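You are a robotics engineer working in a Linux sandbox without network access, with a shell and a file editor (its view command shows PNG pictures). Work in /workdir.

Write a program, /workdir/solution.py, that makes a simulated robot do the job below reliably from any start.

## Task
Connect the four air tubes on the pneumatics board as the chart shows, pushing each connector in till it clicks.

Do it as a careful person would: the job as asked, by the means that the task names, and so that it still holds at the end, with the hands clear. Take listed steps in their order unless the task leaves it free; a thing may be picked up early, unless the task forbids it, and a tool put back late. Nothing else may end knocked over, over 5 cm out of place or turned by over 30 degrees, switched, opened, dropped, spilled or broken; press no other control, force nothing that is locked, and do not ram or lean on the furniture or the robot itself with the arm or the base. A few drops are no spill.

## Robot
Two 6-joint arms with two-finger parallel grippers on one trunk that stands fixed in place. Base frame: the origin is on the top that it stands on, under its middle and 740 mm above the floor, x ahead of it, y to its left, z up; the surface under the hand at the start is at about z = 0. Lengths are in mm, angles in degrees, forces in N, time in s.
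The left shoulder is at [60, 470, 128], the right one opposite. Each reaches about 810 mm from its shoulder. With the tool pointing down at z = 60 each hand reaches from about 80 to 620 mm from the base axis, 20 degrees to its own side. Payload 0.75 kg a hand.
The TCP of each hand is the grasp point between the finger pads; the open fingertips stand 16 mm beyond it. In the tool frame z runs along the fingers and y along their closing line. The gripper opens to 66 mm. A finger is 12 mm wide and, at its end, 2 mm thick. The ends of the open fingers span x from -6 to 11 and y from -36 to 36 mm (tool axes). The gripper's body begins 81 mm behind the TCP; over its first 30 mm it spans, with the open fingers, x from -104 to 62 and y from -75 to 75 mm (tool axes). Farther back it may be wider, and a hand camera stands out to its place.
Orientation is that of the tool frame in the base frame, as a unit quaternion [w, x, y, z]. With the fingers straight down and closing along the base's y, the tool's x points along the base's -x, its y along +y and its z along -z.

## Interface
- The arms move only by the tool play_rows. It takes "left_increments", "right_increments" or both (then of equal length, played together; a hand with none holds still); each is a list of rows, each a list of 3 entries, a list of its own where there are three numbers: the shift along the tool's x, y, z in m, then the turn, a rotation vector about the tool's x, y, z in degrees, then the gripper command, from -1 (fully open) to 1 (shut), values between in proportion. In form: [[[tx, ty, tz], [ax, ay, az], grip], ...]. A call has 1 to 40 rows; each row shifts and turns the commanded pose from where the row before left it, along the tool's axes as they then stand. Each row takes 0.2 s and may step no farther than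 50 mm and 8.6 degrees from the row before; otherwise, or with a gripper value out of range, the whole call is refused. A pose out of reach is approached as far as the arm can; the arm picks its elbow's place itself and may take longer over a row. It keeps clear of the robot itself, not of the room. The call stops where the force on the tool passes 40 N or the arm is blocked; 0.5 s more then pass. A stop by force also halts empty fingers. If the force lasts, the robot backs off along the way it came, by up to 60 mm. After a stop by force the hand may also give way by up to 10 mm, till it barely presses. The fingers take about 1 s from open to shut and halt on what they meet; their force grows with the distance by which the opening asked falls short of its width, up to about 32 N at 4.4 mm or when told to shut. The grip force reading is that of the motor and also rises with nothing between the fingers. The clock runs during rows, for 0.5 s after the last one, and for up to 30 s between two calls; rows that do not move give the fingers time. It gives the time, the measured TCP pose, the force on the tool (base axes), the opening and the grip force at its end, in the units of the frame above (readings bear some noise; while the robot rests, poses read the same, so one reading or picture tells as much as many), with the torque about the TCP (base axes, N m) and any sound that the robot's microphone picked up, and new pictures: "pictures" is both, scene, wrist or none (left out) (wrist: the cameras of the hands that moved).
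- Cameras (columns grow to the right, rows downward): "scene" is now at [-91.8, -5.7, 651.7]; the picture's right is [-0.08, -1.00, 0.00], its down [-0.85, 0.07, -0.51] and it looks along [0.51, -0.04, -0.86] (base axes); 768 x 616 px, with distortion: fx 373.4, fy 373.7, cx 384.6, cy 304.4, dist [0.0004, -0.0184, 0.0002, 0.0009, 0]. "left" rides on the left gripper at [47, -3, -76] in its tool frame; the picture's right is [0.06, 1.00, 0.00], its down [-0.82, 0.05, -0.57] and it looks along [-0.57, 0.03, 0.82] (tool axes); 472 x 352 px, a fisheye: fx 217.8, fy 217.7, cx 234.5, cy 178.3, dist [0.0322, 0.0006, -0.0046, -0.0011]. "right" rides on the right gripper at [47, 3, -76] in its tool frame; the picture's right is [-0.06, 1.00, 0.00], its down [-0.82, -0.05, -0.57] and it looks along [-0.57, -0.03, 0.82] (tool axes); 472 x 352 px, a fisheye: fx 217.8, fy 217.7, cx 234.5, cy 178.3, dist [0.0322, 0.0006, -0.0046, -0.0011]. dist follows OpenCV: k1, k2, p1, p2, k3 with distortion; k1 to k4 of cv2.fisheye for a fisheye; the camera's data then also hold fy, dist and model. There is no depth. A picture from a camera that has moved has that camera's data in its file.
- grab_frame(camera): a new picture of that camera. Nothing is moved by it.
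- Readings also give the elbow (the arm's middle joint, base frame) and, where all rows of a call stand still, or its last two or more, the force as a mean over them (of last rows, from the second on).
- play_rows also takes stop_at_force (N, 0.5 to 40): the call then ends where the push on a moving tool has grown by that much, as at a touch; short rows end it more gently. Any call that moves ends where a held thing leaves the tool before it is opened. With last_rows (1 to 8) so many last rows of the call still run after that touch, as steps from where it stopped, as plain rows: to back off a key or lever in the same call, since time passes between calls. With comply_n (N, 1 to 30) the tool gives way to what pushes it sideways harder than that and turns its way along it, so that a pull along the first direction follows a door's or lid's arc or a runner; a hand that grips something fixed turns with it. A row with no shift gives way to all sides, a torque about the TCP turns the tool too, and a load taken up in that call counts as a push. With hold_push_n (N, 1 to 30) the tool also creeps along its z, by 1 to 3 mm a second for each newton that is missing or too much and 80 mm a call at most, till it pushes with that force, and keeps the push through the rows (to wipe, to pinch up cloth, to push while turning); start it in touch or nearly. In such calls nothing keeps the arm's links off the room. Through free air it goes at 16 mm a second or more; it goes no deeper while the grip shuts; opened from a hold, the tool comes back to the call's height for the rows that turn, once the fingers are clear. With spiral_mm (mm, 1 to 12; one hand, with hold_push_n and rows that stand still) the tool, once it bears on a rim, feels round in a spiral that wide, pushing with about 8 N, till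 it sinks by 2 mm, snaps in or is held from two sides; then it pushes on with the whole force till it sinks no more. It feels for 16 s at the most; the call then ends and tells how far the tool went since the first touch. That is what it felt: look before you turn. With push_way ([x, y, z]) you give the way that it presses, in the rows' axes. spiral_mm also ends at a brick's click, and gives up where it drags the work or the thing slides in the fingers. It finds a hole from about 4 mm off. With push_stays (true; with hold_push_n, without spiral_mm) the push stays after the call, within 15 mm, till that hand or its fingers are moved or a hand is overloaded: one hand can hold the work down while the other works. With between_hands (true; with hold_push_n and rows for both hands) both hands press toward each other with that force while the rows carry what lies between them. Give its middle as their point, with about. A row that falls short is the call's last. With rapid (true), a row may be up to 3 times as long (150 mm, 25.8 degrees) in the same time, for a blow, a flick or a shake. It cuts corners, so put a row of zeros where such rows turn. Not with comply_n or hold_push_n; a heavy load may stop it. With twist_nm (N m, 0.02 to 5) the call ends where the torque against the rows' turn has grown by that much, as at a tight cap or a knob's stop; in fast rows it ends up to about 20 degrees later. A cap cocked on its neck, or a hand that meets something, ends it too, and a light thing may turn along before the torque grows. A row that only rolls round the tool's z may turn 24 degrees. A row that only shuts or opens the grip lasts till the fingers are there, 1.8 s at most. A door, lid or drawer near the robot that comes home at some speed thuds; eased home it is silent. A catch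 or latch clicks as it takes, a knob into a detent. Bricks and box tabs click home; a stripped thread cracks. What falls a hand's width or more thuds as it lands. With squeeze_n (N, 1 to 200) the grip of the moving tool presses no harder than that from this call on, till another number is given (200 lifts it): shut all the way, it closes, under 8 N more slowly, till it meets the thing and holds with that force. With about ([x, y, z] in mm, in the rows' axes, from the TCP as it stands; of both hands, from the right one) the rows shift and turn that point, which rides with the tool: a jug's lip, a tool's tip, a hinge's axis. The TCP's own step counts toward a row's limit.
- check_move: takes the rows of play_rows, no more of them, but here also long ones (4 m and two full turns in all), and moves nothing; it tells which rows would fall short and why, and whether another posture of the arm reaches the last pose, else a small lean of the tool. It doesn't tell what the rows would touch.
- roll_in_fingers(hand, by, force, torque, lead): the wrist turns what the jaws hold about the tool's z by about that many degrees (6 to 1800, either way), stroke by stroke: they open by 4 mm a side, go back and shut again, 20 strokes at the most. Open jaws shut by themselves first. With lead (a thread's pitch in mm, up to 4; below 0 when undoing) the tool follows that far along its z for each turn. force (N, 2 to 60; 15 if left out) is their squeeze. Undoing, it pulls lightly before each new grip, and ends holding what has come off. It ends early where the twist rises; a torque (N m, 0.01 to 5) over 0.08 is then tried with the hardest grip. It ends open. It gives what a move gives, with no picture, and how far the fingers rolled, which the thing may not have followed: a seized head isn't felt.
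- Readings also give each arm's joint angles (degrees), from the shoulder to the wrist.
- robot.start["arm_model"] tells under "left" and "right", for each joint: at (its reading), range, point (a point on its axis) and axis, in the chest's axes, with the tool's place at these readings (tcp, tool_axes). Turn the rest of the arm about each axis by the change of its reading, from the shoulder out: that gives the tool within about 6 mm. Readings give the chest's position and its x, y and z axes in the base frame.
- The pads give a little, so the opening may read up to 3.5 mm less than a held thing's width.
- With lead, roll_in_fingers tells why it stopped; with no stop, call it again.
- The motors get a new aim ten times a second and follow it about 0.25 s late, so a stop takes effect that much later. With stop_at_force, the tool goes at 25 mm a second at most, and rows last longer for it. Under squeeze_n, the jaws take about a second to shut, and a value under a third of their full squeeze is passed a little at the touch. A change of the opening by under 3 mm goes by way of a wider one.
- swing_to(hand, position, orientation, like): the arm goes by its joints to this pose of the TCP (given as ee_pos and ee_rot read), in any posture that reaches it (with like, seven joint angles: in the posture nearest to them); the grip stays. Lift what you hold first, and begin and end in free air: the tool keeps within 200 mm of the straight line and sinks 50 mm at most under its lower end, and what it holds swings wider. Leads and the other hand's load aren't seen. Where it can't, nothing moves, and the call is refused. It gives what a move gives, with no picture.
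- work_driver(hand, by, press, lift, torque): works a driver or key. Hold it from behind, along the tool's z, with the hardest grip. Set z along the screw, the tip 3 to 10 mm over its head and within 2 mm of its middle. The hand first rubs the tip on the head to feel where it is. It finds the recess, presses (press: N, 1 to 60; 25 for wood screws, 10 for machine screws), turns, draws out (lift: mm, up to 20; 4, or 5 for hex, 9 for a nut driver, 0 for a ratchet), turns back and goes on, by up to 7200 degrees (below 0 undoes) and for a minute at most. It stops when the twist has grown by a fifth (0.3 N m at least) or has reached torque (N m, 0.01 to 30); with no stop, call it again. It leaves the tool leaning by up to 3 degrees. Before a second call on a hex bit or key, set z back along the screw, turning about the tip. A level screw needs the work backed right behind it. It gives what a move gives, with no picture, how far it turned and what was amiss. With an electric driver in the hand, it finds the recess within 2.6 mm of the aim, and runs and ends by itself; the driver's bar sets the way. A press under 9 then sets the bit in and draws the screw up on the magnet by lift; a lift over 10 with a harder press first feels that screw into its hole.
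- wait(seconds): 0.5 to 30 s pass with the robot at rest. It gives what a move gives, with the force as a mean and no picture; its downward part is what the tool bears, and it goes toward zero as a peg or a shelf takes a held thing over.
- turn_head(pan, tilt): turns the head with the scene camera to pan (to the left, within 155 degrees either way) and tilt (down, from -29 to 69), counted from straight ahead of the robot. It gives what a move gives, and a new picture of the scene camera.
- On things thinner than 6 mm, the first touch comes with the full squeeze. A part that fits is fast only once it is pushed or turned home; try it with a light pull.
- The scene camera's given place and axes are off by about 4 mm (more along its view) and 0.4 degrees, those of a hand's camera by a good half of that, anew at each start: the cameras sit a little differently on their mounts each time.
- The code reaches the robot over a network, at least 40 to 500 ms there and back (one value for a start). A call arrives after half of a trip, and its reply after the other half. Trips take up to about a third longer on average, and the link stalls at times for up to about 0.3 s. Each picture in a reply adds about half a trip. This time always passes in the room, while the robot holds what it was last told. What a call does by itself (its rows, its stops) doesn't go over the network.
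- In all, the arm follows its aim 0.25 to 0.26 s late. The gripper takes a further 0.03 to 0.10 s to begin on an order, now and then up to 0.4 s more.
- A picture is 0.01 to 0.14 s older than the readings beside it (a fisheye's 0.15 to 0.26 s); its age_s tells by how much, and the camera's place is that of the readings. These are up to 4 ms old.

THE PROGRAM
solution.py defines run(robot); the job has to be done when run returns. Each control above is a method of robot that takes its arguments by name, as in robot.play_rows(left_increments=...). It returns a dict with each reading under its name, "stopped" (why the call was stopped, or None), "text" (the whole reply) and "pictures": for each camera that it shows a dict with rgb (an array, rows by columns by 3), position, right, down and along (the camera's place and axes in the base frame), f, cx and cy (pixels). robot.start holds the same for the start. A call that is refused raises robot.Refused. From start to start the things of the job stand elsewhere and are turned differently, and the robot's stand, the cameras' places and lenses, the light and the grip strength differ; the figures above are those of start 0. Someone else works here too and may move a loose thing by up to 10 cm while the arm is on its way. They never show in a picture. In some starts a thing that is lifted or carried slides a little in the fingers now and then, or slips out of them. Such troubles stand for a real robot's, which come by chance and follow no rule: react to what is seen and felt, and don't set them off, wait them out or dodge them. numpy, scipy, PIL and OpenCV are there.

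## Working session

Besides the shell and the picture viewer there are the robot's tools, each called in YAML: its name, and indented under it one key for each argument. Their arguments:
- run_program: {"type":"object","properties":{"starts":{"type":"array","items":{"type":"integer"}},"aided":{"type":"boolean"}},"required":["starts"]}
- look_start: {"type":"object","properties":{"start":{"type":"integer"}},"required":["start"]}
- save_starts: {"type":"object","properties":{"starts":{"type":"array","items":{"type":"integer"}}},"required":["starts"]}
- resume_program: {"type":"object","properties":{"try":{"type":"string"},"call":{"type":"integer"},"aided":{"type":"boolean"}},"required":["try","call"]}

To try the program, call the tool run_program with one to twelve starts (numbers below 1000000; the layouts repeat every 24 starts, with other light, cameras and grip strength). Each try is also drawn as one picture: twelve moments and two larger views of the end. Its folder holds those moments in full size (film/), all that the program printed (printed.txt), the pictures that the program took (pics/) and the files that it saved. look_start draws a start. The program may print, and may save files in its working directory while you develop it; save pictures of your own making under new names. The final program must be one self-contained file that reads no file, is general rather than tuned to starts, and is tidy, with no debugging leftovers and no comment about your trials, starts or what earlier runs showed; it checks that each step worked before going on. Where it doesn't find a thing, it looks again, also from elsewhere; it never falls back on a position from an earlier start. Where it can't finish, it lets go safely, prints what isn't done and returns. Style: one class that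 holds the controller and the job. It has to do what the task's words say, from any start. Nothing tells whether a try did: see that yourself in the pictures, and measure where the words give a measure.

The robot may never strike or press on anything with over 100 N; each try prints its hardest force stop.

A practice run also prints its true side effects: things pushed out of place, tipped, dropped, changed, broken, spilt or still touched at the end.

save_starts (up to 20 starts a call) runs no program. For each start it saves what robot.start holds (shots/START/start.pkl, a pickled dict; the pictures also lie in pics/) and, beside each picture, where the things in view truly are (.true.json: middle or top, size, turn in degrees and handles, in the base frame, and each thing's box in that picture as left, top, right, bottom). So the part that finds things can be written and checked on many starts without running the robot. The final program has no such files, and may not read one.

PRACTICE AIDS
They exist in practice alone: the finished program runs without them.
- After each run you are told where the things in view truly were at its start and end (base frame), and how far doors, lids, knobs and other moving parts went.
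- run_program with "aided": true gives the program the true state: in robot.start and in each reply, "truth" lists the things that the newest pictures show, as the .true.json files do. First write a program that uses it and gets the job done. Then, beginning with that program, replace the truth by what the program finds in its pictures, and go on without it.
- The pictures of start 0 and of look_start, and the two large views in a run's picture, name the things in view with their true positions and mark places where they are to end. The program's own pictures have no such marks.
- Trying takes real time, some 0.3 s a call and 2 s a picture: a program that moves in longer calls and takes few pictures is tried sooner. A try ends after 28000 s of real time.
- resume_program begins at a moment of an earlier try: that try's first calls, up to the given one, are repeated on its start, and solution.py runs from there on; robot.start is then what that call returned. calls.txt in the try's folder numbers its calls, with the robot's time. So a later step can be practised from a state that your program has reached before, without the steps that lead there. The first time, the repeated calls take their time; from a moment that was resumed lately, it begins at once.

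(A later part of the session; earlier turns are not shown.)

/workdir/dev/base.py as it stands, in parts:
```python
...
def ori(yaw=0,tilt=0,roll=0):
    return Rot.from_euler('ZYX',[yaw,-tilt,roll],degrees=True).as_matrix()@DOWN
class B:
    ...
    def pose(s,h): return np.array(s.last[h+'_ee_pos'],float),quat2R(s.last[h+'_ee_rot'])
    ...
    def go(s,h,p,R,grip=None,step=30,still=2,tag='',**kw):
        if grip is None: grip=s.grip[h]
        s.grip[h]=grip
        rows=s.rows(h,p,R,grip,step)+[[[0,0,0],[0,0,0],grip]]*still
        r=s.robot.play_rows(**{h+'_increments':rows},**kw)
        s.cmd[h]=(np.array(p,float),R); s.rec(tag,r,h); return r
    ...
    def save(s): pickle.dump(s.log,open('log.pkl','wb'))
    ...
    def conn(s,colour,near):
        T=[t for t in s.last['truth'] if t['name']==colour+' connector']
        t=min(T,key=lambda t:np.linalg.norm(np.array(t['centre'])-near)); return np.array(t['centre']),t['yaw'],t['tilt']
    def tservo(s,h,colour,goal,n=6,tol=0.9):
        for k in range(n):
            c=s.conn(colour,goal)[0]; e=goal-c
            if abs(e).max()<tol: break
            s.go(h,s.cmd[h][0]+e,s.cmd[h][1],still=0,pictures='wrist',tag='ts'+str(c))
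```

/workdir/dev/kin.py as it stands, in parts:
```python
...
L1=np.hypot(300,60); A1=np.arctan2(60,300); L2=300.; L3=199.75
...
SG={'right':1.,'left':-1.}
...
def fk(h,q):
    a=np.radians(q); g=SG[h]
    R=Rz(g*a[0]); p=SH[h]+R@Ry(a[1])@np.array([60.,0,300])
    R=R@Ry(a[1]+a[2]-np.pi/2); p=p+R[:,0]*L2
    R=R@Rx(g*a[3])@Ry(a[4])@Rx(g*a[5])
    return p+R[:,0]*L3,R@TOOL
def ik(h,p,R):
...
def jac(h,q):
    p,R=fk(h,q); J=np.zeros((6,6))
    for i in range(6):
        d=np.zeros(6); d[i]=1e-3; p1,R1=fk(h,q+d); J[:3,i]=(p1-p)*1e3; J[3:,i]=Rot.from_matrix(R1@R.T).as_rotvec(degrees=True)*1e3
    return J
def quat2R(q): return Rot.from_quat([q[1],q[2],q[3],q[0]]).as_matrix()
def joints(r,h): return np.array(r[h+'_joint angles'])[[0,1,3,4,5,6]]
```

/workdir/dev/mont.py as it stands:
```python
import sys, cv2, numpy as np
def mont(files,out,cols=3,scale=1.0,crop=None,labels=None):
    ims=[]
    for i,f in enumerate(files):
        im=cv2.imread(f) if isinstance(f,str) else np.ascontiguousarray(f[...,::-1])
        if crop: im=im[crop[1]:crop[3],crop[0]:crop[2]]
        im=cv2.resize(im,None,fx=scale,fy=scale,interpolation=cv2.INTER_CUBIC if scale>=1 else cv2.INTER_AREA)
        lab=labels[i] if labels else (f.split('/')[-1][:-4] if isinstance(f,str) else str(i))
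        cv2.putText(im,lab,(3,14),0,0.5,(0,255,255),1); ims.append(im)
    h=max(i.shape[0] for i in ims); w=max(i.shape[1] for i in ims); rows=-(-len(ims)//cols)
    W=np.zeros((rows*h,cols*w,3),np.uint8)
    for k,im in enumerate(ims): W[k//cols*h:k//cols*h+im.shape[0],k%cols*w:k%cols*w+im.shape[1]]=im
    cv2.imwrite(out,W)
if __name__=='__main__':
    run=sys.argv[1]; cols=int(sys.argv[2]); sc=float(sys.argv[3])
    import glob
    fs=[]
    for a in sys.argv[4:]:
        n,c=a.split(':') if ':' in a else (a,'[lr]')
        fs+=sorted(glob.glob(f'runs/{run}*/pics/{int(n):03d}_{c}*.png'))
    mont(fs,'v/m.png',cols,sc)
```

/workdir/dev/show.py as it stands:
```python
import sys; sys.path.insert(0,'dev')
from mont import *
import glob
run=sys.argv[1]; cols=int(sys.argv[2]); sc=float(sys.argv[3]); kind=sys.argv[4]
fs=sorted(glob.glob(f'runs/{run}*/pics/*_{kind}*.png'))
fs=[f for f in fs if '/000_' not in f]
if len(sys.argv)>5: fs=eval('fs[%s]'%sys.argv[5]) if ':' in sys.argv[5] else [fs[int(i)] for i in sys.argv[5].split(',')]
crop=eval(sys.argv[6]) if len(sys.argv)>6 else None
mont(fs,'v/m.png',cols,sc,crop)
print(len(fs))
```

resume_program:
  try: "runs/007_start0"
  call: 105
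  aided: true

```text
start 0: the program ran to its end; ended at 129 s after 20 calls; force stops 0; side effects: pn red tube b is still touched; picture: runs/008_start0/film.png
truly, at the start (base frame, mm): yellow air tube middle [196.0, -210.0, 3.0]; yellow connector middle [296.0, -172.0, 7.0], turned -84.0 degrees; yellow connector middle [302.0, -226.0, 7.0], turned -85.0 degrees; blue air tube middle [252.0, 51.0, 3.0]; blue connector middle [349.0, 95.0, 7.0], turned -80.0 degrees; blue connector middle [358.0, 42.0, 7.0], turned -80.0 degrees; black air tube middle [294.0, -242.0, 3.0]; black connector middle [371.0, -168.0, 7.0], turned -61.0 degrees; black connector middle [397.0, -216.0, 7.0], turned -61.0 degrees; red air tube middle [242.0, -85.0, 3.0]; red connector middle [327.0, -21.0, 7.0], turned -68.0 degrees; red connector middle [348.0, -71.0, 7.0], turned -68.0 degrees; exhaust silencer middle [420.0, 334.0, 32.0], turned -90.0 degrees; valve terminal leaflet middle [587.0, 570.0, 133.0], turned -90.0 degrees; solenoid coil middle [341.0, 352.0, 14.0], turned -90.0 degrees; exhaust silencer middle [420.0, 282.0, 32.0], turned -90.0 degrees
truly, at the end (base frame, mm): yellow air tube middle [196.0, -210.0, 3.0]; yellow connector middle [296.0, -172.0, 7.0], turned -84.0 degrees; yellow connector middle [302.0, -226.0, 7.0], turned -85.0 degrees; blue air tube middle [252.0, 51.0, 3.0]; blue connector middle [349.0, 95.0, 7.0], turned -80.0 degrees; blue connector middle [358.0, 42.0, 7.0], turned -80.0 degrees; black air tube middle [294.0, -242.0, 3.0]; black connector middle [371.0, -168.0, 7.0], turned -61.0 degrees; black connector middle [397.0, -216.0, 7.0], turned -61.0 degrees; red air tube middle [288.0, -151.0, 9.0];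 red connector middle [328.0, -22.0, 6.0], turned -35.0 degrees; red connector middle [413.0, -196.0, 30.0], turned -87.0 degrees; circuit chart middle [599.0, -130.0, 133.0], turned -90.0 degrees; exhaust silencer middle [420.0, 334.0, 32.0], turned -90.0 degrees; valve terminal leaflet middle [587.0, 570.0, 133.0], turned -90.0 degrees; solenoid coil middle [341.0, 352.0, 14.0], turned -90.0 degrees
```

```bash
cd /workdir; cat runs/008_start0/out.txt | cut -c1-260; python3 dev/show.py 008 9 2.4 r : "(195,105,280,225)"
```

```text
1 ts[ 394. -202.   43.] t 110.7 cmd [ 377.  -191.8   50.7] err [-3.1 -2.2 -0.3] rot [0.  0.2 0.1] F [-6.0, -5.8, 1.0] w 11.5 32.0 
2 ts[ 398. -199.   39.] t 111.7 cmd [ 378.  -191.3   50.7] err [-2.1 -1.6 -0.4] rot [0.  0.1 0.1] F [-7.0, -5.8, 0.0] w 11.5 31.8 
3 ts[ 400. -198.   40.] t 112.8 cmd [ 377.  -191.8   49.7] err [-0.6 -1.1  0.1] rot [ 0.2 -0.   0. ] F [-4.2, -5.6, 1.8] w 11.5 32.1 
4 ts[ 400. -198.   39.] t 113.8 cmd [ 376.  -192.3   49.7] err [ 0.8 -0.7  0.2] rot [ 0.3 -0.2 -0.2] F [-0.1, 0.0, 1.3] w 11.5 32.2 
5 ts[ 401. -198.   39.] t 114.8 cmd [ 374.  -192.8   49.7] err [ 2.8 -0.1  0.2] rot [ 0.3 -0.2 -0.4] F [3.1, 3.5, 1.3] w 11.5 31.9 
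6 ts[ 401. -198.   39.] t 115.7 cmd [ 372.  -193.3   49.7] err [ 4.2 -0.8 -0.9] rot [ 0.3 -0.  -0.7] F [4.4, 4.8, -1.0] w 11.5 31.6 
7 push(array([ 400., -200.,   38.]), -91.0, 92) t 116.7 cmd [ 374.5 -193.3   49.7] err [ 1.5 -1.  -1.1] rot [ 0.3 -0.  -0.7] F [2.2, 2.1, 0.3] w 11.5 32.3 
8 push(array([ 400., -200.,   38.]), -91.0, 92) t 117.6 cmd [ 377.  -193.3   49.7] err [-1.  -1.  -1.2] rot [ 0.1 -0.2 -0.4] F [-3.8, -4.1, 0.0] w 11.5 31.9 
9 push(array([ 400., -200.,   38.]), -91.0, 92) t 118.6 cmd [ 379.5 -193.3   49.7] err [-2.5 -1.  -0.7] rot [ 0.  -0.2 -0.3] F [-6.7, -5.6, 0.2] w 11.5 32.0 
10 push(array([ 401., -200.,   38.]), -91.0, 92) t 119.5 cmd [ 382.  -193.3   49.7] err [-4.9 -0.5 -0.7] rot [ 0.  -0.  -0.3] F [-8.2, -8.0, 2.3] w 11.5 31.8 
11 push(array([ 401., -199.,   38.]), -91.0, 92) t 120.5 cmd [ 384.5 -193.3   49.7] err [-7.3  0.3 -2.4] rot [-0.   0.4 -0.1] F [-12.0, -7.9, 2.3] w 11.5 31.9 
12 push(array([ 401., -198.,   36.]), -90.0, 92) t 121.4 cmd [ 387.  -193.3   49.7] err [-9.5  1.  -2.7] rot [-0.1  0.5  0.1] F [-12.8, -8.0, 1.5] w 11.5 31.8 
13 push(array([ 401., -197.,   36.]), -90.0, 91) t 122.4 cmd [ 389.5 -193.3   49.7] err [-11.9   1.7  -3.9] rot [-0.1  0.7  0.3] F [-15.4, -9.9, 2.4] w 11.5 31.9 
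14 push(array([ 401., -197.,   35.]), -90.0, 91) t 123.3 cmd [ 392.  -193.3   49.7] err [-14.5   2.4  -4.7] rot [-0.2  1.   0.4] F [-17.6, -11.4, 2.5] w 11.5 31.5 
15 push(array([ 401., -196.,   34.]), -90.0, 91) t 124.3 cmd [ 394.5 -193.3   49.7] err [-16.6   3.2  -5.4] rot [-0.3  1.1  0.5] F [-19.0, -9.7, 2.9] w 11.5 32.1 
16 push(array([ 401., -195.,   33.]), -90.0, 92) t 125.2 cmd [ 397.  -193.3   49.7] err [-18.8   4.   -7. ] rot [-0.5  1.3  0.5] F [-20.0, -9.9, 2.0] w 11.5 31.6 
17 push(array([ 401., -194.,   32.]), -90.0, 94) t 126.2 cmd [ 399.5 -193.3   49.7] err [-20.8   4.2  -8.9] rot [-0.6  1.6  0.5] F [-21.1, -10.1, -0.2] w 11.4 31.6 
18 push(array([ 401., -194.,   31.]), -90.0, 97) t 127.2 cmd [ 402.  -193.3   49.7] err [-22.5   4.2 -10.5] rot [-0.9  1.9  0.8] F [-22.3, -9.9, -0.9] w 11.0 31.8 
19 push(array([ 402., -194.,   29.]), -86.0, 102) t 128.1 cmd [ 404.5 -193.3   49.7] err [-24.6   4.6 -11.4] rot [-0.9  2.   0.8] F [-23.9, -11.5, 0.7] w 10.9 31.4 
20 push(array([ 402., -193.,   29.]), -86.0, 103) t 129.1 cmd [ 407.  -193.3   49.7] err [-16.2   1.6  -8.6] rot [-0.5  1.5  0.3] F [-16.9, -10.2, -1.1] w 10.9 32.0 
(array([ 413., -196.,   30.]), -87.0, 96)
20
```

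View /workdir/v/m.png

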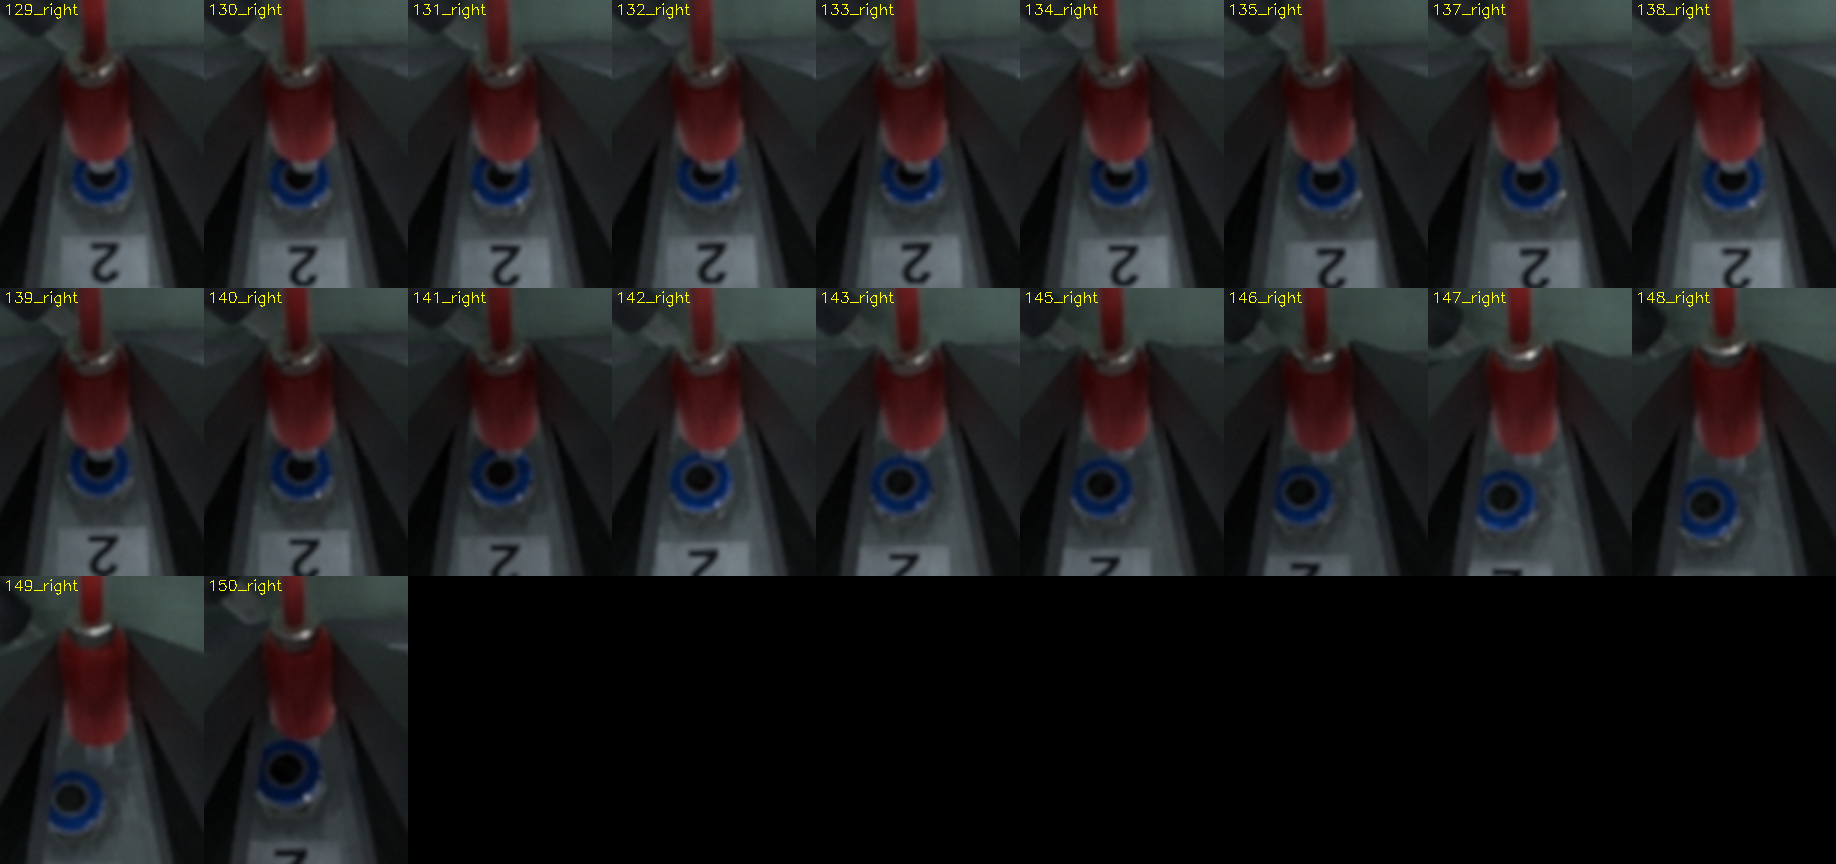

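```bash
cd /workdir; cat > dev/st.py <<'EOF'
import sys; sys.path.insert(0,'dev')
from kin import *
import pickle
np.set_printoptions(suppress=True,linewidth=200,precision=2)
T=[];E=[];G=[]
for run,h,sl in (('005_start0','right',slice(2,None)),('008_start0','right',slice(1,None)),('006_start10','right',slice(1,29)),('006_start10','left',slice(30,None))):
    L=pickle.load(open(f'runs/{run}/log.pkl','rb'))
    for tag,cmd,r in L[sl]:
        q=joints(r,h); qm=(q+ik(h,np.array(r[h+'_ee_pos']),quat2R(r[h+'_ee_rot'])))/2; qc=ik(h,*cmd[h]); J=jac(h,q)
        F=np.array(r.get(h+'_mean force',r[h+'_wrist_force'])); M=np.array(r[h+'_wrist_torque'])
        tau=(J[:3].T@F/1000*180/np.pi+J[3:].T@M)
        a=np.radians(q); r1=L1*np.sin(a[1]+A1); r2=L2*np.sin(a[1]+a[2]); p,R=fk(h,q); ex=np.array([np.cos(SG[h]*a[0]),np.sin(SG[h]*a[0]),0])
        T.append(tau);E.append(qm-qc);G.append([r1/300,r2/300,R[:,2]@ex,-np.cross(J[3:,3],R[:,2])[2],-np.cross(J[3:,4],R[:,2])[2],-np.cross(J[3:,5],R[:,0])[2]])
T,E,G=map(np.array,(T,E,G))
for i,cols in enumerate([[],[0,1,2],[1,2],[3],[4],[5]]):
    A=np.c_[T[:,i],np.ones(len(T)),G[:,cols]]; c=np.linalg.lstsq(A,E[:,i],rcond=None)[0]
    A2=np.c_[E[:,i],np.ones(len(T)),G[:,cols]]; c2=np.linalg.lstsq(A2,T[:,i],rcond=None)[0]
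    print(i,'deg/Nm',c,'res',(A@c-E[:,i]).std().round(2),'inv',round(1/c2[0],2),'tau pct',np.percentile(T[:,i],[5,25,75,95]))
EOF
python3 dev/st.py
```

```text
0 deg/Nm [0.39 0.1 ] res 0.42 inv 0.78 tau pct [-1.62 -0.79  0.84  2.08]
1 deg/Nm [ 0.06 -4.84  0.82  5.14  1.51] res 0.55 inv 5.1 tau pct [-1.54 -0.07  0.67  1.72]
2 deg/Nm [ 0.18  1.26 -1.76  0.48] res 0.31 inv 0.25 tau pct [-3.22 -2.3   2.96  4.91]
3 deg/Nm [ 0.51 -0.36 -0.14] res 0.35 inv 1.57 tau pct [-0.3  -0.09  0.21  1.17]
4 deg/Nm [-0.04  0.4  -0.45] res 0.31 inv -0.8 tau pct [-2.81 -1.16  1.69  2.98]
5 deg/Nm [ 2.74  0.16 -0.67] res 0.42 inv 11.08 tau pct [-0.14 -0.06  0.08  0.14]
```

```bash
cd /workdir; cat > dev/st2.py <<'EOF'
import sys; sys.path.insert(0,'dev')
from kin import *
import pickle
np.set_printoptions(suppress=True,linewidth=200,precision=2)
h='right'
for run,sl in (('008_start0',slice(5,None)),('005_start0',slice(-4,None))):
  L=pickle.load(open(f'runs/{run}/log.pkl','rb'))
  for tag,cmd,r in L[sl]:
    q=joints(r,h); qc=ik(h,*cmd[h]); J=jac(h,q)
    F=np.array(r[h+'_wrist_force']); M=np.array(r[h+'_wrist_torque'])
    print(q-qc,F,M,(J[:3].T@F/1000*180/np.pi+J[3:].T@M))
  print(q,'\n',J[:3]*.0573)
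EOF
python3 dev/st2.py
```

```text
[-0.31  0.33 -0.42  0.   -0.17  0.22] [3.1 3.5 1.3] [-0.02  0.07  0.02] [ 0.27 -0.84 -2.01 -0.34 -0.74 -0.03]
[-0.53  0.57 -0.48 -0.17 -0.2   0.38] [ 4.4  4.8 -1. ] [0.03 0.05 0.05] [ 0.35 -0.1  -2.05 -0.32 -1.05 -0.03]
[-0.19  0.34 -0.04 -0.3  -0.11  0.82] [2.2 2.1 0.3] [-0.07  0.   -0.12] [-0.06 -0.31 -1.12 -0.18 -0.33  0.06]
[ 0.13  0.01  0.3  -0.44 -0.02  0.85] [-3.8 -4.1  0. ] [-0.11 -0.03 -0.1 ] [-0.35  0.51  2.09  0.34  1.01  0.03]
[ 0.26 -0.22  0.45 -0.37 -0.03  0.88] [-6.7 -5.6  0.2] [-0.05 -0.02 -0.14] [-0.07  0.62  3.05  0.66  1.32  0.09]
[ 0.58 -0.35  0.7  -0.22  0.05  0.92] [-8.2 -8.   2.3] [ 0.07 -0.09 -0.02] [-0.29 -0.16  3.31  0.59  1.63  0.05]
[ 0.8  -0.18  0.75  0.04  0.13  0.86] [-12.   -7.9   2.3] [-0.12 -0.03 -0.1 ] [0.72 0.23 4.33 0.97 1.89 0.02]
[ 1.12 -0.32  0.91  0.19  0.21  0.9 ] [-12.8  -8.    1.5] [-0.05 -0.04 -0.09] [0.93 0.54 4.71 1.12 1.88 0.05]
[ 1.44 -0.25  1.07  0.34  0.29  0.93] [-15.4  -9.9   2.4] [ 0.   -0.09 -0.09] [1.06 0.37 5.51 1.3  2.25 0.08]
[ 1.75 -0.29  1.24  0.58  0.36  0.87] [-17.6 -11.4   2.5] [ 0.03 -0.04 -0.08] [1.22 0.56 6.42 1.53 2.57 0.08]
[ 2.06 -0.43  1.5   0.62  0.42  1.12] [-19.   -9.7   2.9] [-0.09 -0.02 -0.14] [2.1  0.47 6.23 1.67 2.4  0.07]
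[ 2.27 -0.28  1.57  0.66  0.49  1.26] [-20.   -9.9   2. ] [-0.06 -0.03 -0.13] [2.33 0.91 6.77 1.83 2.46 0.08]
[ 2.47 -0.12  1.75  0.9   0.55  1.2 ] [-21.1 -10.1  -0.2] [ 0.    0.05 -0.12] [2.59 1.95 7.76 2.14 2.53 0.1 ]
[ 2.57 -0.06  1.83  1.13  0.51  0.94] [-22.3  -9.9  -0.9] [-0.19  0.11 -0.21] [2.9  2.51 8.39 2.3  2.77 0.09]
[ 2.87 -0.11  2.01  1.16  0.56  1.29] [-23.9 -11.5   0.7] [-0.09  0.   -0.17] [2.89 1.9  8.6  2.3  2.99 0.1 ]
[ 1.66 -0.06  1.49  0.78  0.31  0.83] [-16.9 -10.2  -1.1] [ 0.05  0.09 -0.05] [1.28 2.1  7.12 1.69 2.5  0.07]
[ 50.4  13.8 115.9 -40.6  36.7  79.2] 
 [[-0.28 -0.06 -0.23 -0.1  -0.03  0.  ]
 [ 0.33 -0.07 -0.28  0.02 -0.2   0.  ]
 [ 0.   -0.43 -0.3  -0.06 -0.02  0.  ]]
[ 0.3  -0.01 -0.5  -0.79  0.7   0.24] [0.9 1.4 3.7] [-0.13  0.09 -0.02] [ 0.01 -1.79 -1.58 -0.25 -0.26 -0.03]
[ 0.3   0.11 -0.56 -0.78  0.71  0.22] [0.2 1.2 3.7] [-0.13  0.06 -0.04] [ 0.21 -1.75 -1.41 -0.19 -0.22 -0.02]
[ 0.4  -0.28 -0.61 -0.85  1.01  0.38] [-3.   0.6 10.5] [-0.12  0.23  0.04] [ 1.4  -4.73 -2.71 -0.18 -0.42 -0.05]
[ 0.4  -0.77 -0.64 -0.7   1.3   0.02] [-5.8 -5.3 17.2] [-0.22  0.3   0.11] [ 0.94 -7.1  -2.28 -0.3   0.52 -0.14]
[ 63.2  22.9 106.9 -39.8  32.5  71.6] 
 [[-0.4  -0.05 -0.16 -0.09  0.02  0.  ]
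 [ 0.28 -0.1  -0.32 -0.   -0.2   0.  ]
 [ 0.   -0.48 -0.31 -0.05 -0.03  0.  ]]
```

```bash
cd /workdir; ls; ls dev runs; cat dev/kin.py dev/base.py dev/e5.py dev/geo.py
```

```text
dev
pics
runs
shots
solution.py
start0
v
dev:
ba1.pkl
ba1.py
ba2.pkl
ba2.py
ba3.pkl
ba3.py
ba4.py
base.py
e1.py
e2.py
e3.py
e4.py
e5.py
geo.py
k1.py
kin.py
mont.py
show.py
st.py
st2.py

runs:
003_start1
004_start0
005_start0
006_start0
006_start1
006_start10
007_start0
008_start0
import numpy as np
from scipy.spatial.transform import Rotation as Rot
L1=np.hypot(300,60); A1=np.arctan2(60,300); L2=300.; L3=199.75
SH={'right':np.array([60.,-470,128]),'left':np.array([60.,470,128])}
SG={'right':1.,'left':-1.}
def Rx(a): c,s=np.cos(a),np.sin(a); return np.array([[1,0,0],[0,c,-s],[0,s,c]])
def Ry(a): c,s=np.cos(a),np.sin(a); return np.array([[c,0,s],[0,1,0],[-s,0,c]])
def Rz(a): c,s=np.cos(a),np.sin(a); return np.array([[c,-s,0],[s,c,0],[0,0,1]])
TOOL=np.array([[0,0,1.],[0,1,0],[-1,0,0]])
def fk(h,q):
    a=np.radians(q); g=SG[h]
    R=Rz(g*a[0]); p=SH[h]+R@Ry(a[1])@np.array([60.,0,300])
    R=R@Ry(a[1]+a[2]-np.pi/2); p=p+R[:,0]*L2
    R=R@Rx(g*a[3])@Ry(a[4])@Rx(g*a[5])
    return p+R[:,0]*L3,R@TOOL
def ik(h,p,R):
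    g=SG[h]; w=np.array(p)-R[:,2]*L3-SH[h]; r=np.hypot(w[0],w[1]); d=np.linalg.norm(w)
    if d>L1+L2-1e-6: return None
    a0=np.arctan2(w[1],w[0]); up=np.arctan2(r,w[2])-np.arccos((L1*L1+d*d-L2*L2)/(2*L1*d))
    bend=np.pi-np.arccos((L1*L1+L2*L2-d*d)/(2*L1*L2))
    a1=up-A1; a2=bend+A1
    M=(Rz(a0)@Ry(a1+a2-np.pi/2)).T@R@TOOL.T
    a4=np.arccos(np.clip(M[0,0],-1,1)); a3=np.arctan2(M[1,0],-M[2,0]); a5=np.arctan2(M[0,1],M[0,2])
    return np.degrees([g*a0,a1,a2,g*a3,a4,g*a5])
def jac(h,q):
    p,R=fk(h,q); J=np.zeros((6,6))
    for i in range(6):
        d=np.zeros(6); d[i]=1e-3; p1,R1=fk(h,q+d); J[:3,i]=(p1-p)*1e3; J[3:,i]=Rot.from_matrix(R1@R.T).as_rotvec(degrees=True)*1e3
    return J
def quat2R(q): return Rot.from_quat([q[1],q[2],q[3],q[0]]).as_matrix()
def joints(r,h): return np.array(r[h+'_joint angles'])[[0,1,3,4,5,6]]
import numpy as np, pickle, time
from scipy.spatial.transform import Rotation as Rot
def quat2R(q): return Rot.from_quat([q[1],q[2],q[3],q[0]]).as_matrix()
DOWN=np.diag([-1.,1,-1])
def ori(yaw=0,tilt=0,roll=0):
    return Rot.from_euler('ZYX',[yaw,-tilt,roll],degrees=True).as_matrix()@DOWN
class B:
    def __init__(s,robot):
        s.robot=robot; s.out=open('out.txt','w',buffering=1); s.last=robot.start; s.log=[('start',None,robot.start)]
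        s.cmd={h:s.pose(h) for h in('left','right')}; s.grip={'left':-1,'right':-1}
    def pose(s,h): return np.array(s.last[h+'_ee_pos'],float),quat2R(s.last[h+'_ee_rot'])
    def rows(s,h,p,R,grip,step=30,turn=7):
        p0,R0=s.cmd[h]; p=np.array(p,float)
        rv=Rot.from_matrix(R0.T@R).as_rotvec(degrees=True)
        n=int(max(1,np.ceil(np.linalg.norm(p-p0)/step),np.ceil(np.linalg.norm(rv)/turn)))
        out=[];Rk=R0
        for k in range(n):
            out.append([(Rk.T@(p-p0)/n/1000).tolist(),(rv/n).tolist(),grip]); Rk=Rk@Rot.from_rotvec(rv/n,degrees=True).as_matrix()
        return out
    def go(s,h,p,R,grip=None,step=30,still=2,tag='',**kw):
        if grip is None: grip=s.grip[h]
        s.grip[h]=grip
        rows=s.rows(h,p,R,grip,step)+[[[0,0,0],[0,0,0],grip]]*still
        r=s.robot.play_rows(**{h+'_increments':rows},**kw)
        s.cmd[h]=(np.array(p,float),R); s.rec(tag,r,h); return r
    def rec(s,tag,r,h='right'):
        s.last=r; s.log.append((tag,dict(s.cmd),r))
        p,R=s.pose(h); pc,Rc=s.cmd[h]
        print(len(s.log)-1,tag,'t',r['t'],'cmd',pc.round(1),'err',(p-pc).round(1),'rot',Rot.from_matrix(R@Rc.T).as_rotvec(degrees=True).round(1),'F',r[h+'_wrist_force'],'w',r[h+'_grip_width'],r[h+'_gripper_force'],[(k,r[k]) for k in r if not k.startswith(('left_','right_','chest','head','right joints','left joints','hardest','stops so')) and k not in('t','text','truth','pictures','stopped')] or '',file=s.out)
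    def save(s): pickle.dump(s.log,open('log.pkl','wb'))
    def settle(s,h,p,R,tol=0.7,n=6,tag='set'):
        qd=ik(h,p,R)
        for k in range(n):
            pm,Rm=s.pose(h)
            if np.linalg.norm(pm-p)<tol: break
            qc=ik(h,*s.cmd[h])+(qd-ik(h,pm,Rm))*(1 if k else 1)
            s.go(h,*fk(h,qc),still=0,pictures='none',tag=tag+str((pm-p).round(1)))
    def conn(s,colour,near):
        T=[t for t in s.last['truth'] if t['name']==colour+' connector']
        t=min(T,key=lambda t:np.linalg.norm(np.array(t['centre'])-near)); return np.array(t['centre']),t['yaw'],t['tilt']
    def tservo(s,h,colour,goal,n=6,tol=0.9):
        for k in range(n):
            c=s.conn(colour,goal)[0]; e=goal-c
            if abs(e).max()<tol: break
            s.go(h,s.cmd[h][0]+e,s.cmd[h][1],still=0,pictures='wrist',tag='ts'+str(c))
def run(robot):
    b=B(robot); h='right'
    try:
        R=ori(1,32); b.cmd[h]=(np.array([372,-195.3,54.7]),R); b.grip[h]=1
        goal=np.array([399,-198.5,39])
        b.tservo(h,'red',goal)
        for k in range(14):
            r=b.go(h,b.cmd[h][0]+[2.5,0,0],R,still=0,pictures='wrist',tag='push'+str(b.conn('red',goal)))
            if r['stopped']: break
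        print(b.conn('red',goal),file=b.out)
    finally: b.save()
import numpy as np, cv2
from scipy.spatial.transform import Rotation as Rot
def axes(p): return np.array([p['right'],p['down'],p['along']],float).T
def orth(M):
    u,_,vt=np.linalg.svd(M); return u@vt
def rays_cam(p,uv):
    uv=np.asarray(uv,float).reshape(-1,1,2)
    K=np.array([[p['f'],0,p['cx']],[0,p['fy'],p['cy']],[0,0,1.]])
    if p['model']=='fisheye': n=cv2.fisheye.undistortPoints(uv,K,np.array(p['dist'],float))
    else: n=cv2.undistortPoints(uv,K,np.array(p['dist'],float))
    n=n.reshape(-1,2); d=np.c_[n,np.ones(len(n))]
    return d/np.linalg.norm(d,axis=1,keepdims=True)
def rays(p,uv): return rays_cam(p,uv)@orth(axes(p)).T
def proj_cam(p,X):
    X=np.asarray(X,float).reshape(-1,3); d=np.array(p['dist'],float)
    if p['model']=='fisheye':
        r=np.hypot(X[:,0],X[:,1])+1e-12; th=np.arctan2(r,X[:,2]); t2=th*th
        s=th*(1+t2*(d[0]+t2*(d[1]+t2*(d[2]+t2*d[3]))))/r
        x,y=X[:,0]*s,X[:,1]*s
    else:
        a,b=X[:,0]/X[:,2],X[:,1]/X[:,2]; r2=a*a+b*b; k=1+r2*(d[0]+r2*(d[1]+r2*d[4]))
        x=a*k+2*d[2]*a*b+d[3]*(r2+2*a*a); y=b*k+d[2]*(r2+2*b*b)+2*d[3]*a*b
    return np.c_[x*p['f']+p['cx'],y*p['fy']+p['cy']]
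def proj(p,X): return proj_cam(p,(np.asarray(X,float).reshape(-1,3)-p['position'])@orth(axes(p)))
def onz(p,uv,z):
    d=rays(p,uv); o=np.array(p['position'],float)
    return o+d*((z-o[2])/d[:,2])[:,None]
```

View /workdir/start0/pics/000_scene.png

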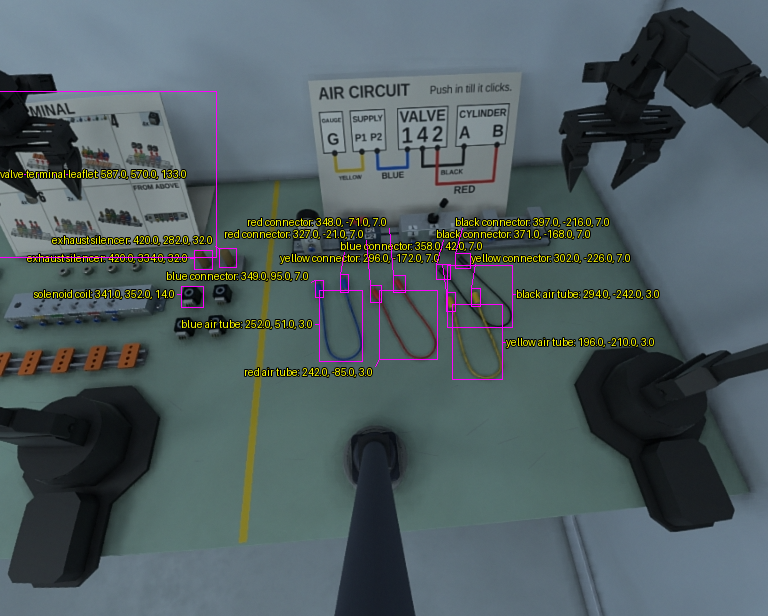

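```bash
cd /workdir; cat runs/008_start0/out.txt | cut -c1-260; ls runs/008_start0 runs/008_start0/pics | head -60; cat dev/show.py; tail -5 runs/007_start0/calls.txt | cut -c1-200
```

```text
1 ts[ 394. -202.   43.] t 110.7 cmd [ 377.  -191.8   50.7] err [-3.1 -2.2 -0.3] rot [0.  0.2 0.1] F [-6.0, -5.8, 1.0] w 11.5 32.0 
2 ts[ 398. -199.   39.] t 111.7 cmd [ 378.  -191.3   50.7] err [-2.1 -1.6 -0.4] rot [0.  0.1 0.1] F [-7.0, -5.8, 0.0] w 11.5 31.8 
3 ts[ 400. -198.   40.] t 112.8 cmd [ 377.  -191.8   49.7] err [-0.6 -1.1  0.1] rot [ 0.2 -0.   0. ] F [-4.2, -5.6, 1.8] w 11.5 32.1 
4 ts[ 400. -198.   39.] t 113.8 cmd [ 376.  -192.3   49.7] err [ 0.8 -0.7  0.2] rot [ 0.3 -0.2 -0.2] F [-0.1, 0.0, 1.3] w 11.5 32.2 
5 ts[ 401. -198.   39.] t 114.8 cmd [ 374.  -192.8   49.7] err [ 2.8 -0.1  0.2] rot [ 0.3 -0.2 -0.4] F [3.1, 3.5, 1.3] w 11.5 31.9 
6 ts[ 401. -198.   39.] t 115.7 cmd [ 372.  -193.3   49.7] err [ 4.2 -0.8 -0.9] rot [ 0.3 -0.  -0.7] F [4.4, 4.8, -1.0] w 11.5 31.6 
7 push(array([ 400., -200.,   38.]), -91.0, 92) t 116.7 cmd [ 374.5 -193.3   49.7] err [ 1.5 -1.  -1.1] rot [ 0.3 -0.  -0.7] F [2.2, 2.1, 0.3] w 11.5 32.3 
8 push(array([ 400., -200.,   38.]), -91.0, 92) t 117.6 cmd [ 377.  -193.3   49.7] err [-1.  -1.  -1.2] rot [ 0.1 -0.2 -0.4] F [-3.8, -4.1, 0.0] w 11.5 31.9 
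9 push(array([ 400., -200.,   38.]), -91.0, 92) t 118.6 cmd [ 379.5 -193.3   49.7] err [-2.5 -1.  -0.7] rot [ 0.  -0.2 -0.3] F [-6.7, -5.6, 0.2] w 11.5 32.0 
10 push(array([ 401., -200.,   38.]), -91.0, 92) t 119.5 cmd [ 382.  -193.3   49.7] err [-4.9 -0.5 -0.7] rot [ 0.  -0.  -0.3] F [-8.2, -8.0, 2.3] w 11.5 31.8 
11 push(array([ 401., -199.,   38.]), -91.0, 92) t 120.5 cmd [ 384.5 -193.3   49.7] err [-7.3  0.3 -2.4] rot [-0.   0.4 -0.1] F [-12.0, -7.9, 2.3] w 11.5 31.9 
12 push(array([ 401., -198.,   36.]), -90.0, 92) t 121.4 cmd [ 387.  -193.3   49.7] err [-9.5  1.  -2.7] rot [-0.1  0.5  0.1] F [-12.8, -8.0, 1.5] w 11.5 31.8 
13 push(array([ 401., -197.,   36.]), -90.0, 91) t 122.4 cmd [ 389.5 -193.3   49.7] err [-11.9   1.7  -3.9] rot [-0.1  0.7  0.3] F [-15.4, -9.9, 2.4] w 11.5 31.9 
14 push(array([ 401., -197.,   35.]), -90.0, 91) t 123.3 cmd [ 392.  -193.3   49.7] err [-14.5   2.4  -4.7] rot [-0.2  1.   0.4] F [-17.6, -11.4, 2.5] w 11.5 31.5 
15 push(array([ 401., -196.,   34.]), -90.0, 91) t 124.3 cmd [ 394.5 -193.3   49.7] err [-16.6   3.2  -5.4] rot [-0.3  1.1  0.5] F [-19.0, -9.7, 2.9] w 11.5 32.1 
16 push(array([ 401., -195.,   33.]), -90.0, 92) t 125.2 cmd [ 397.  -193.3   49.7] err [-18.8   4.   -7. ] rot [-0.5  1.3  0.5] F [-20.0, -9.9, 2.0] w 11.5 31.6 
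17 push(array([ 401., -194.,   32.]), -90.0, 94) t 126.2 cmd [ 399.5 -193.3   49.7] err [-20.8   4.2  -8.9] rot [-0.6  1.6  0.5] F [-21.1, -10.1, -0.2] w 11.4 31.6 
18 push(array([ 401., -194.,   31.]), -90.0, 97) t 127.2 cmd [ 402.  -193.3   49.7] err [-22.5   4.2 -10.5] rot [-0.9  1.9  0.8] F [-22.3, -9.9, -0.9] w 11.0 31.8 
19 push(array([ 402., -194.,   29.]), -86.0, 102) t 128.1 cmd [ 404.5 -193.3   49.7] err [-24.6   4.6 -11.4] rot [-0.9  2.   0.8] F [-23.9, -11.5, 0.7] w 10.9 31.4 
20 push(array([ 402., -193.,   29.]), -86.0, 103) t 129.1 cmd [ 407.  -193.3   49.7] err [-16.2   1.6  -8.6] rot [-0.5  1.5  0.3] F [-16.9, -10.2, -1.1] w 10.9 32.0 
(array([ 413., -196.,   30.]), -87.0, 96)
runs/008_start0:
calls.txt
film
film.png
log.pkl
out.txt
pics
printed.txt
solution.py

runs/008_start0/pics:
129_right.json
129_right.png
130_right.json
130_right.png
131_right.json
131_right.png
132_right.json
132_right.png
133_right.json
133_right.png
134_right.json
134_right.png
135_right.json
135_right.png
137_right.json
137_right.png
138_right.json
138_right.png
139_right.json
139_right.png
140_right.json
140_right.png
141_right.json
141_right.png
142_right.json
142_right.png
143_right.json
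143_right.png
145_right.json
145_right.png
146_right.json
146_right.png
147_right.json
147_right.png
148_right.json
148_right.png
149_right.json
149_right.png
150_right.json
150_right.png
import sys; sys.path.insert(0,'dev')
from mont import *
import glob
run=sys.argv[1]; cols=int(sys.argv[2]); sc=float(sys.argv[3]); kind=sys.argv[4]
fs=sorted(glob.glob(f'runs/{run}*/pics/*_{kind}*.png'))
fs=[f for f in fs if '/000_' not in f]
if len(sys.argv)>5: fs=eval('fs[%s]'%sys.argv[5]) if ':' in sys.argv[5] else [fs[int(i)] for i in sys.argv[5].split(',')]
crop=eval(sys.argv[6]) if len(sys.argv)>6 else None
mont(fs,'v/m.png',cols,sc,crop)
print(len(fs))
102 105.4 s play_rows
103 107.6 s play_rows
104 109.0 s play_rows
105 109.9 s play_rows
106 110.1 s grab_frame
```

```bash
cd /workdir; cat dev/e4.py; cat runs/007_start0/out.txt | cut -c1-200 | tail -30
```

```text
def run(robot):
    b=B(robot); h='right'
    try:
        R=ori(22,30); a=np.array([np.cos(np.radians(22)),np.sin(np.radians(22)),0]); l=np.array([-a[1],a[0],0])
        b.cmd[h]=(np.array([335.9,-75.9,16]),R); b.grip[h]=0
        p=b.cmd[h][0]-a*12+l*4
        b.go(h,p+[0,0,12],R,pictures='none')
        b.go(h,p+[0,0,-1],R,pictures='wrist')
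        b.go(h,p+[0,0,-1],R,grip=1,still=3,pictures='wrist',tag='close')
        b.go(h,p+[0,0,50],R,pictures='both',tag='lift')
        R=ori(1,32)
        p=np.array([360,-196,65.]); b.go(h,p,R,pictures='both')
        p=np.array([370,-196,54.]); b.go(h,p,R,pictures='none'); b.settle(h,p,R); b.rec('pic',robot.grab_frame(camera='right')|{k:v for k,v in b.last.items() if k!='pictures'})
    finally: b.save()
1  t 100.6 cmd [323.3 -76.7  28. ] err [ 3.8 -2.4 -7.8] rot [-1.2 -0.2 -0.1] F [5.7, 8.5, -4.3] w 33.2 0.1 
2  t 101.8 cmd [323.3 -76.7  15. ] err [ 4.2 -1.3  3.1] rot [-0.2 -0.9 -0.3] F [1.3, 2.8, 5.2] w 33.2 0.0 
3 close t 103.8 cmd [323.3 -76.7  15. ] err [2.3 0.8 3. ] rot [ 0.1 -0.6  0.2] F [-0.9, -0.5, 4.0] w 11.4 31.5 
4 lift t 105.4 cmd [323.3 -76.7  66. ] err [ -0.9  -6.5 -12.9] rot [-1.9  0.4 -0.2] F [-0.2, -0.8, -6.4] w 11.4 32.1 
5  t 107.6 cmd [ 360. -196.   65.] err [ 0.2  2.5 -4.5] rot [-0.6  0.2  0.4] F [4.9, 9.6, -3.2] w 11.4 31.9 
6  t 109.0 cmd [ 370. -196.   54.] err [-2.  -0.7 -0.7] rot [-0.7 -0.1  0.2] F [-5.1, -4.6, 1.8] w 11.4 32.2 
7 set[-2.  -0.7 -0.7] t 109.9 cmd [ 372.  -195.3   54.7] err [-2.3 -1.  -1.1] rot [-0.8 -0.1  0.3] F [-4.5, -4.5, 0.1] w 11.4 32.3 
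8 pic t 109.9 cmd [ 372.  -195.3   54.7] err [-2.3 -1.  -1.1] rot [-0.8 -0.1  0.3] F [-4.5, -4.5, 0.1] w 11.4 32.3 [('taken', '')]
```

```bash
cd /workdir; cat > dev/e6.py <<'EOF'
CJ=np.array([0.85,0.2,0.26,0.9,0.35,0.5])
def run(robot):
    b=B(robot); h='right'
    try:
        R=ori(1,32); b.cmd[h]=(np.array([372,-195.3,54.7]),R); b.grip[h]=1
        goal=np.array([396,-198.5,42.5])
        b.tservo(h,'red',goal,n=5,tol=0.9)
        p0,R0=b.pose(h); q0=ik(h,p0,R0); qc=ik(h,*b.cmd[h]); off=qc-q0
        x=0
        for k in range(22):
            pm,Rm=b.pose(h); qm=ik(h,pm,Rm)
            # advance
            tgt=np.array([pm[0]+1.5,p0[1],p0[2]])
            qt=ik(h,tgt,R0)
            J=jac(h,qm); tau=J[:3].T@np.array([1.,0,0])*np.degrees(1)/1000
            qc=qc+(qt-qm)*0.8
            r=b.go(h,*fk(h,qc),still=0,pictures='wrist',tag='push'+str(b.conn('red',goal))+str((pm-p0).round(1)))
            if r['stopped'] or 'click' in r['text']: print(r['text'],file=b.out); break
        print(b.conn('red',goal),file=b.out)
    finally: b.save()
EOF
cat dev/kin.py dev/base.py dev/e6.py > solution.py
```

```text
(no output)
```

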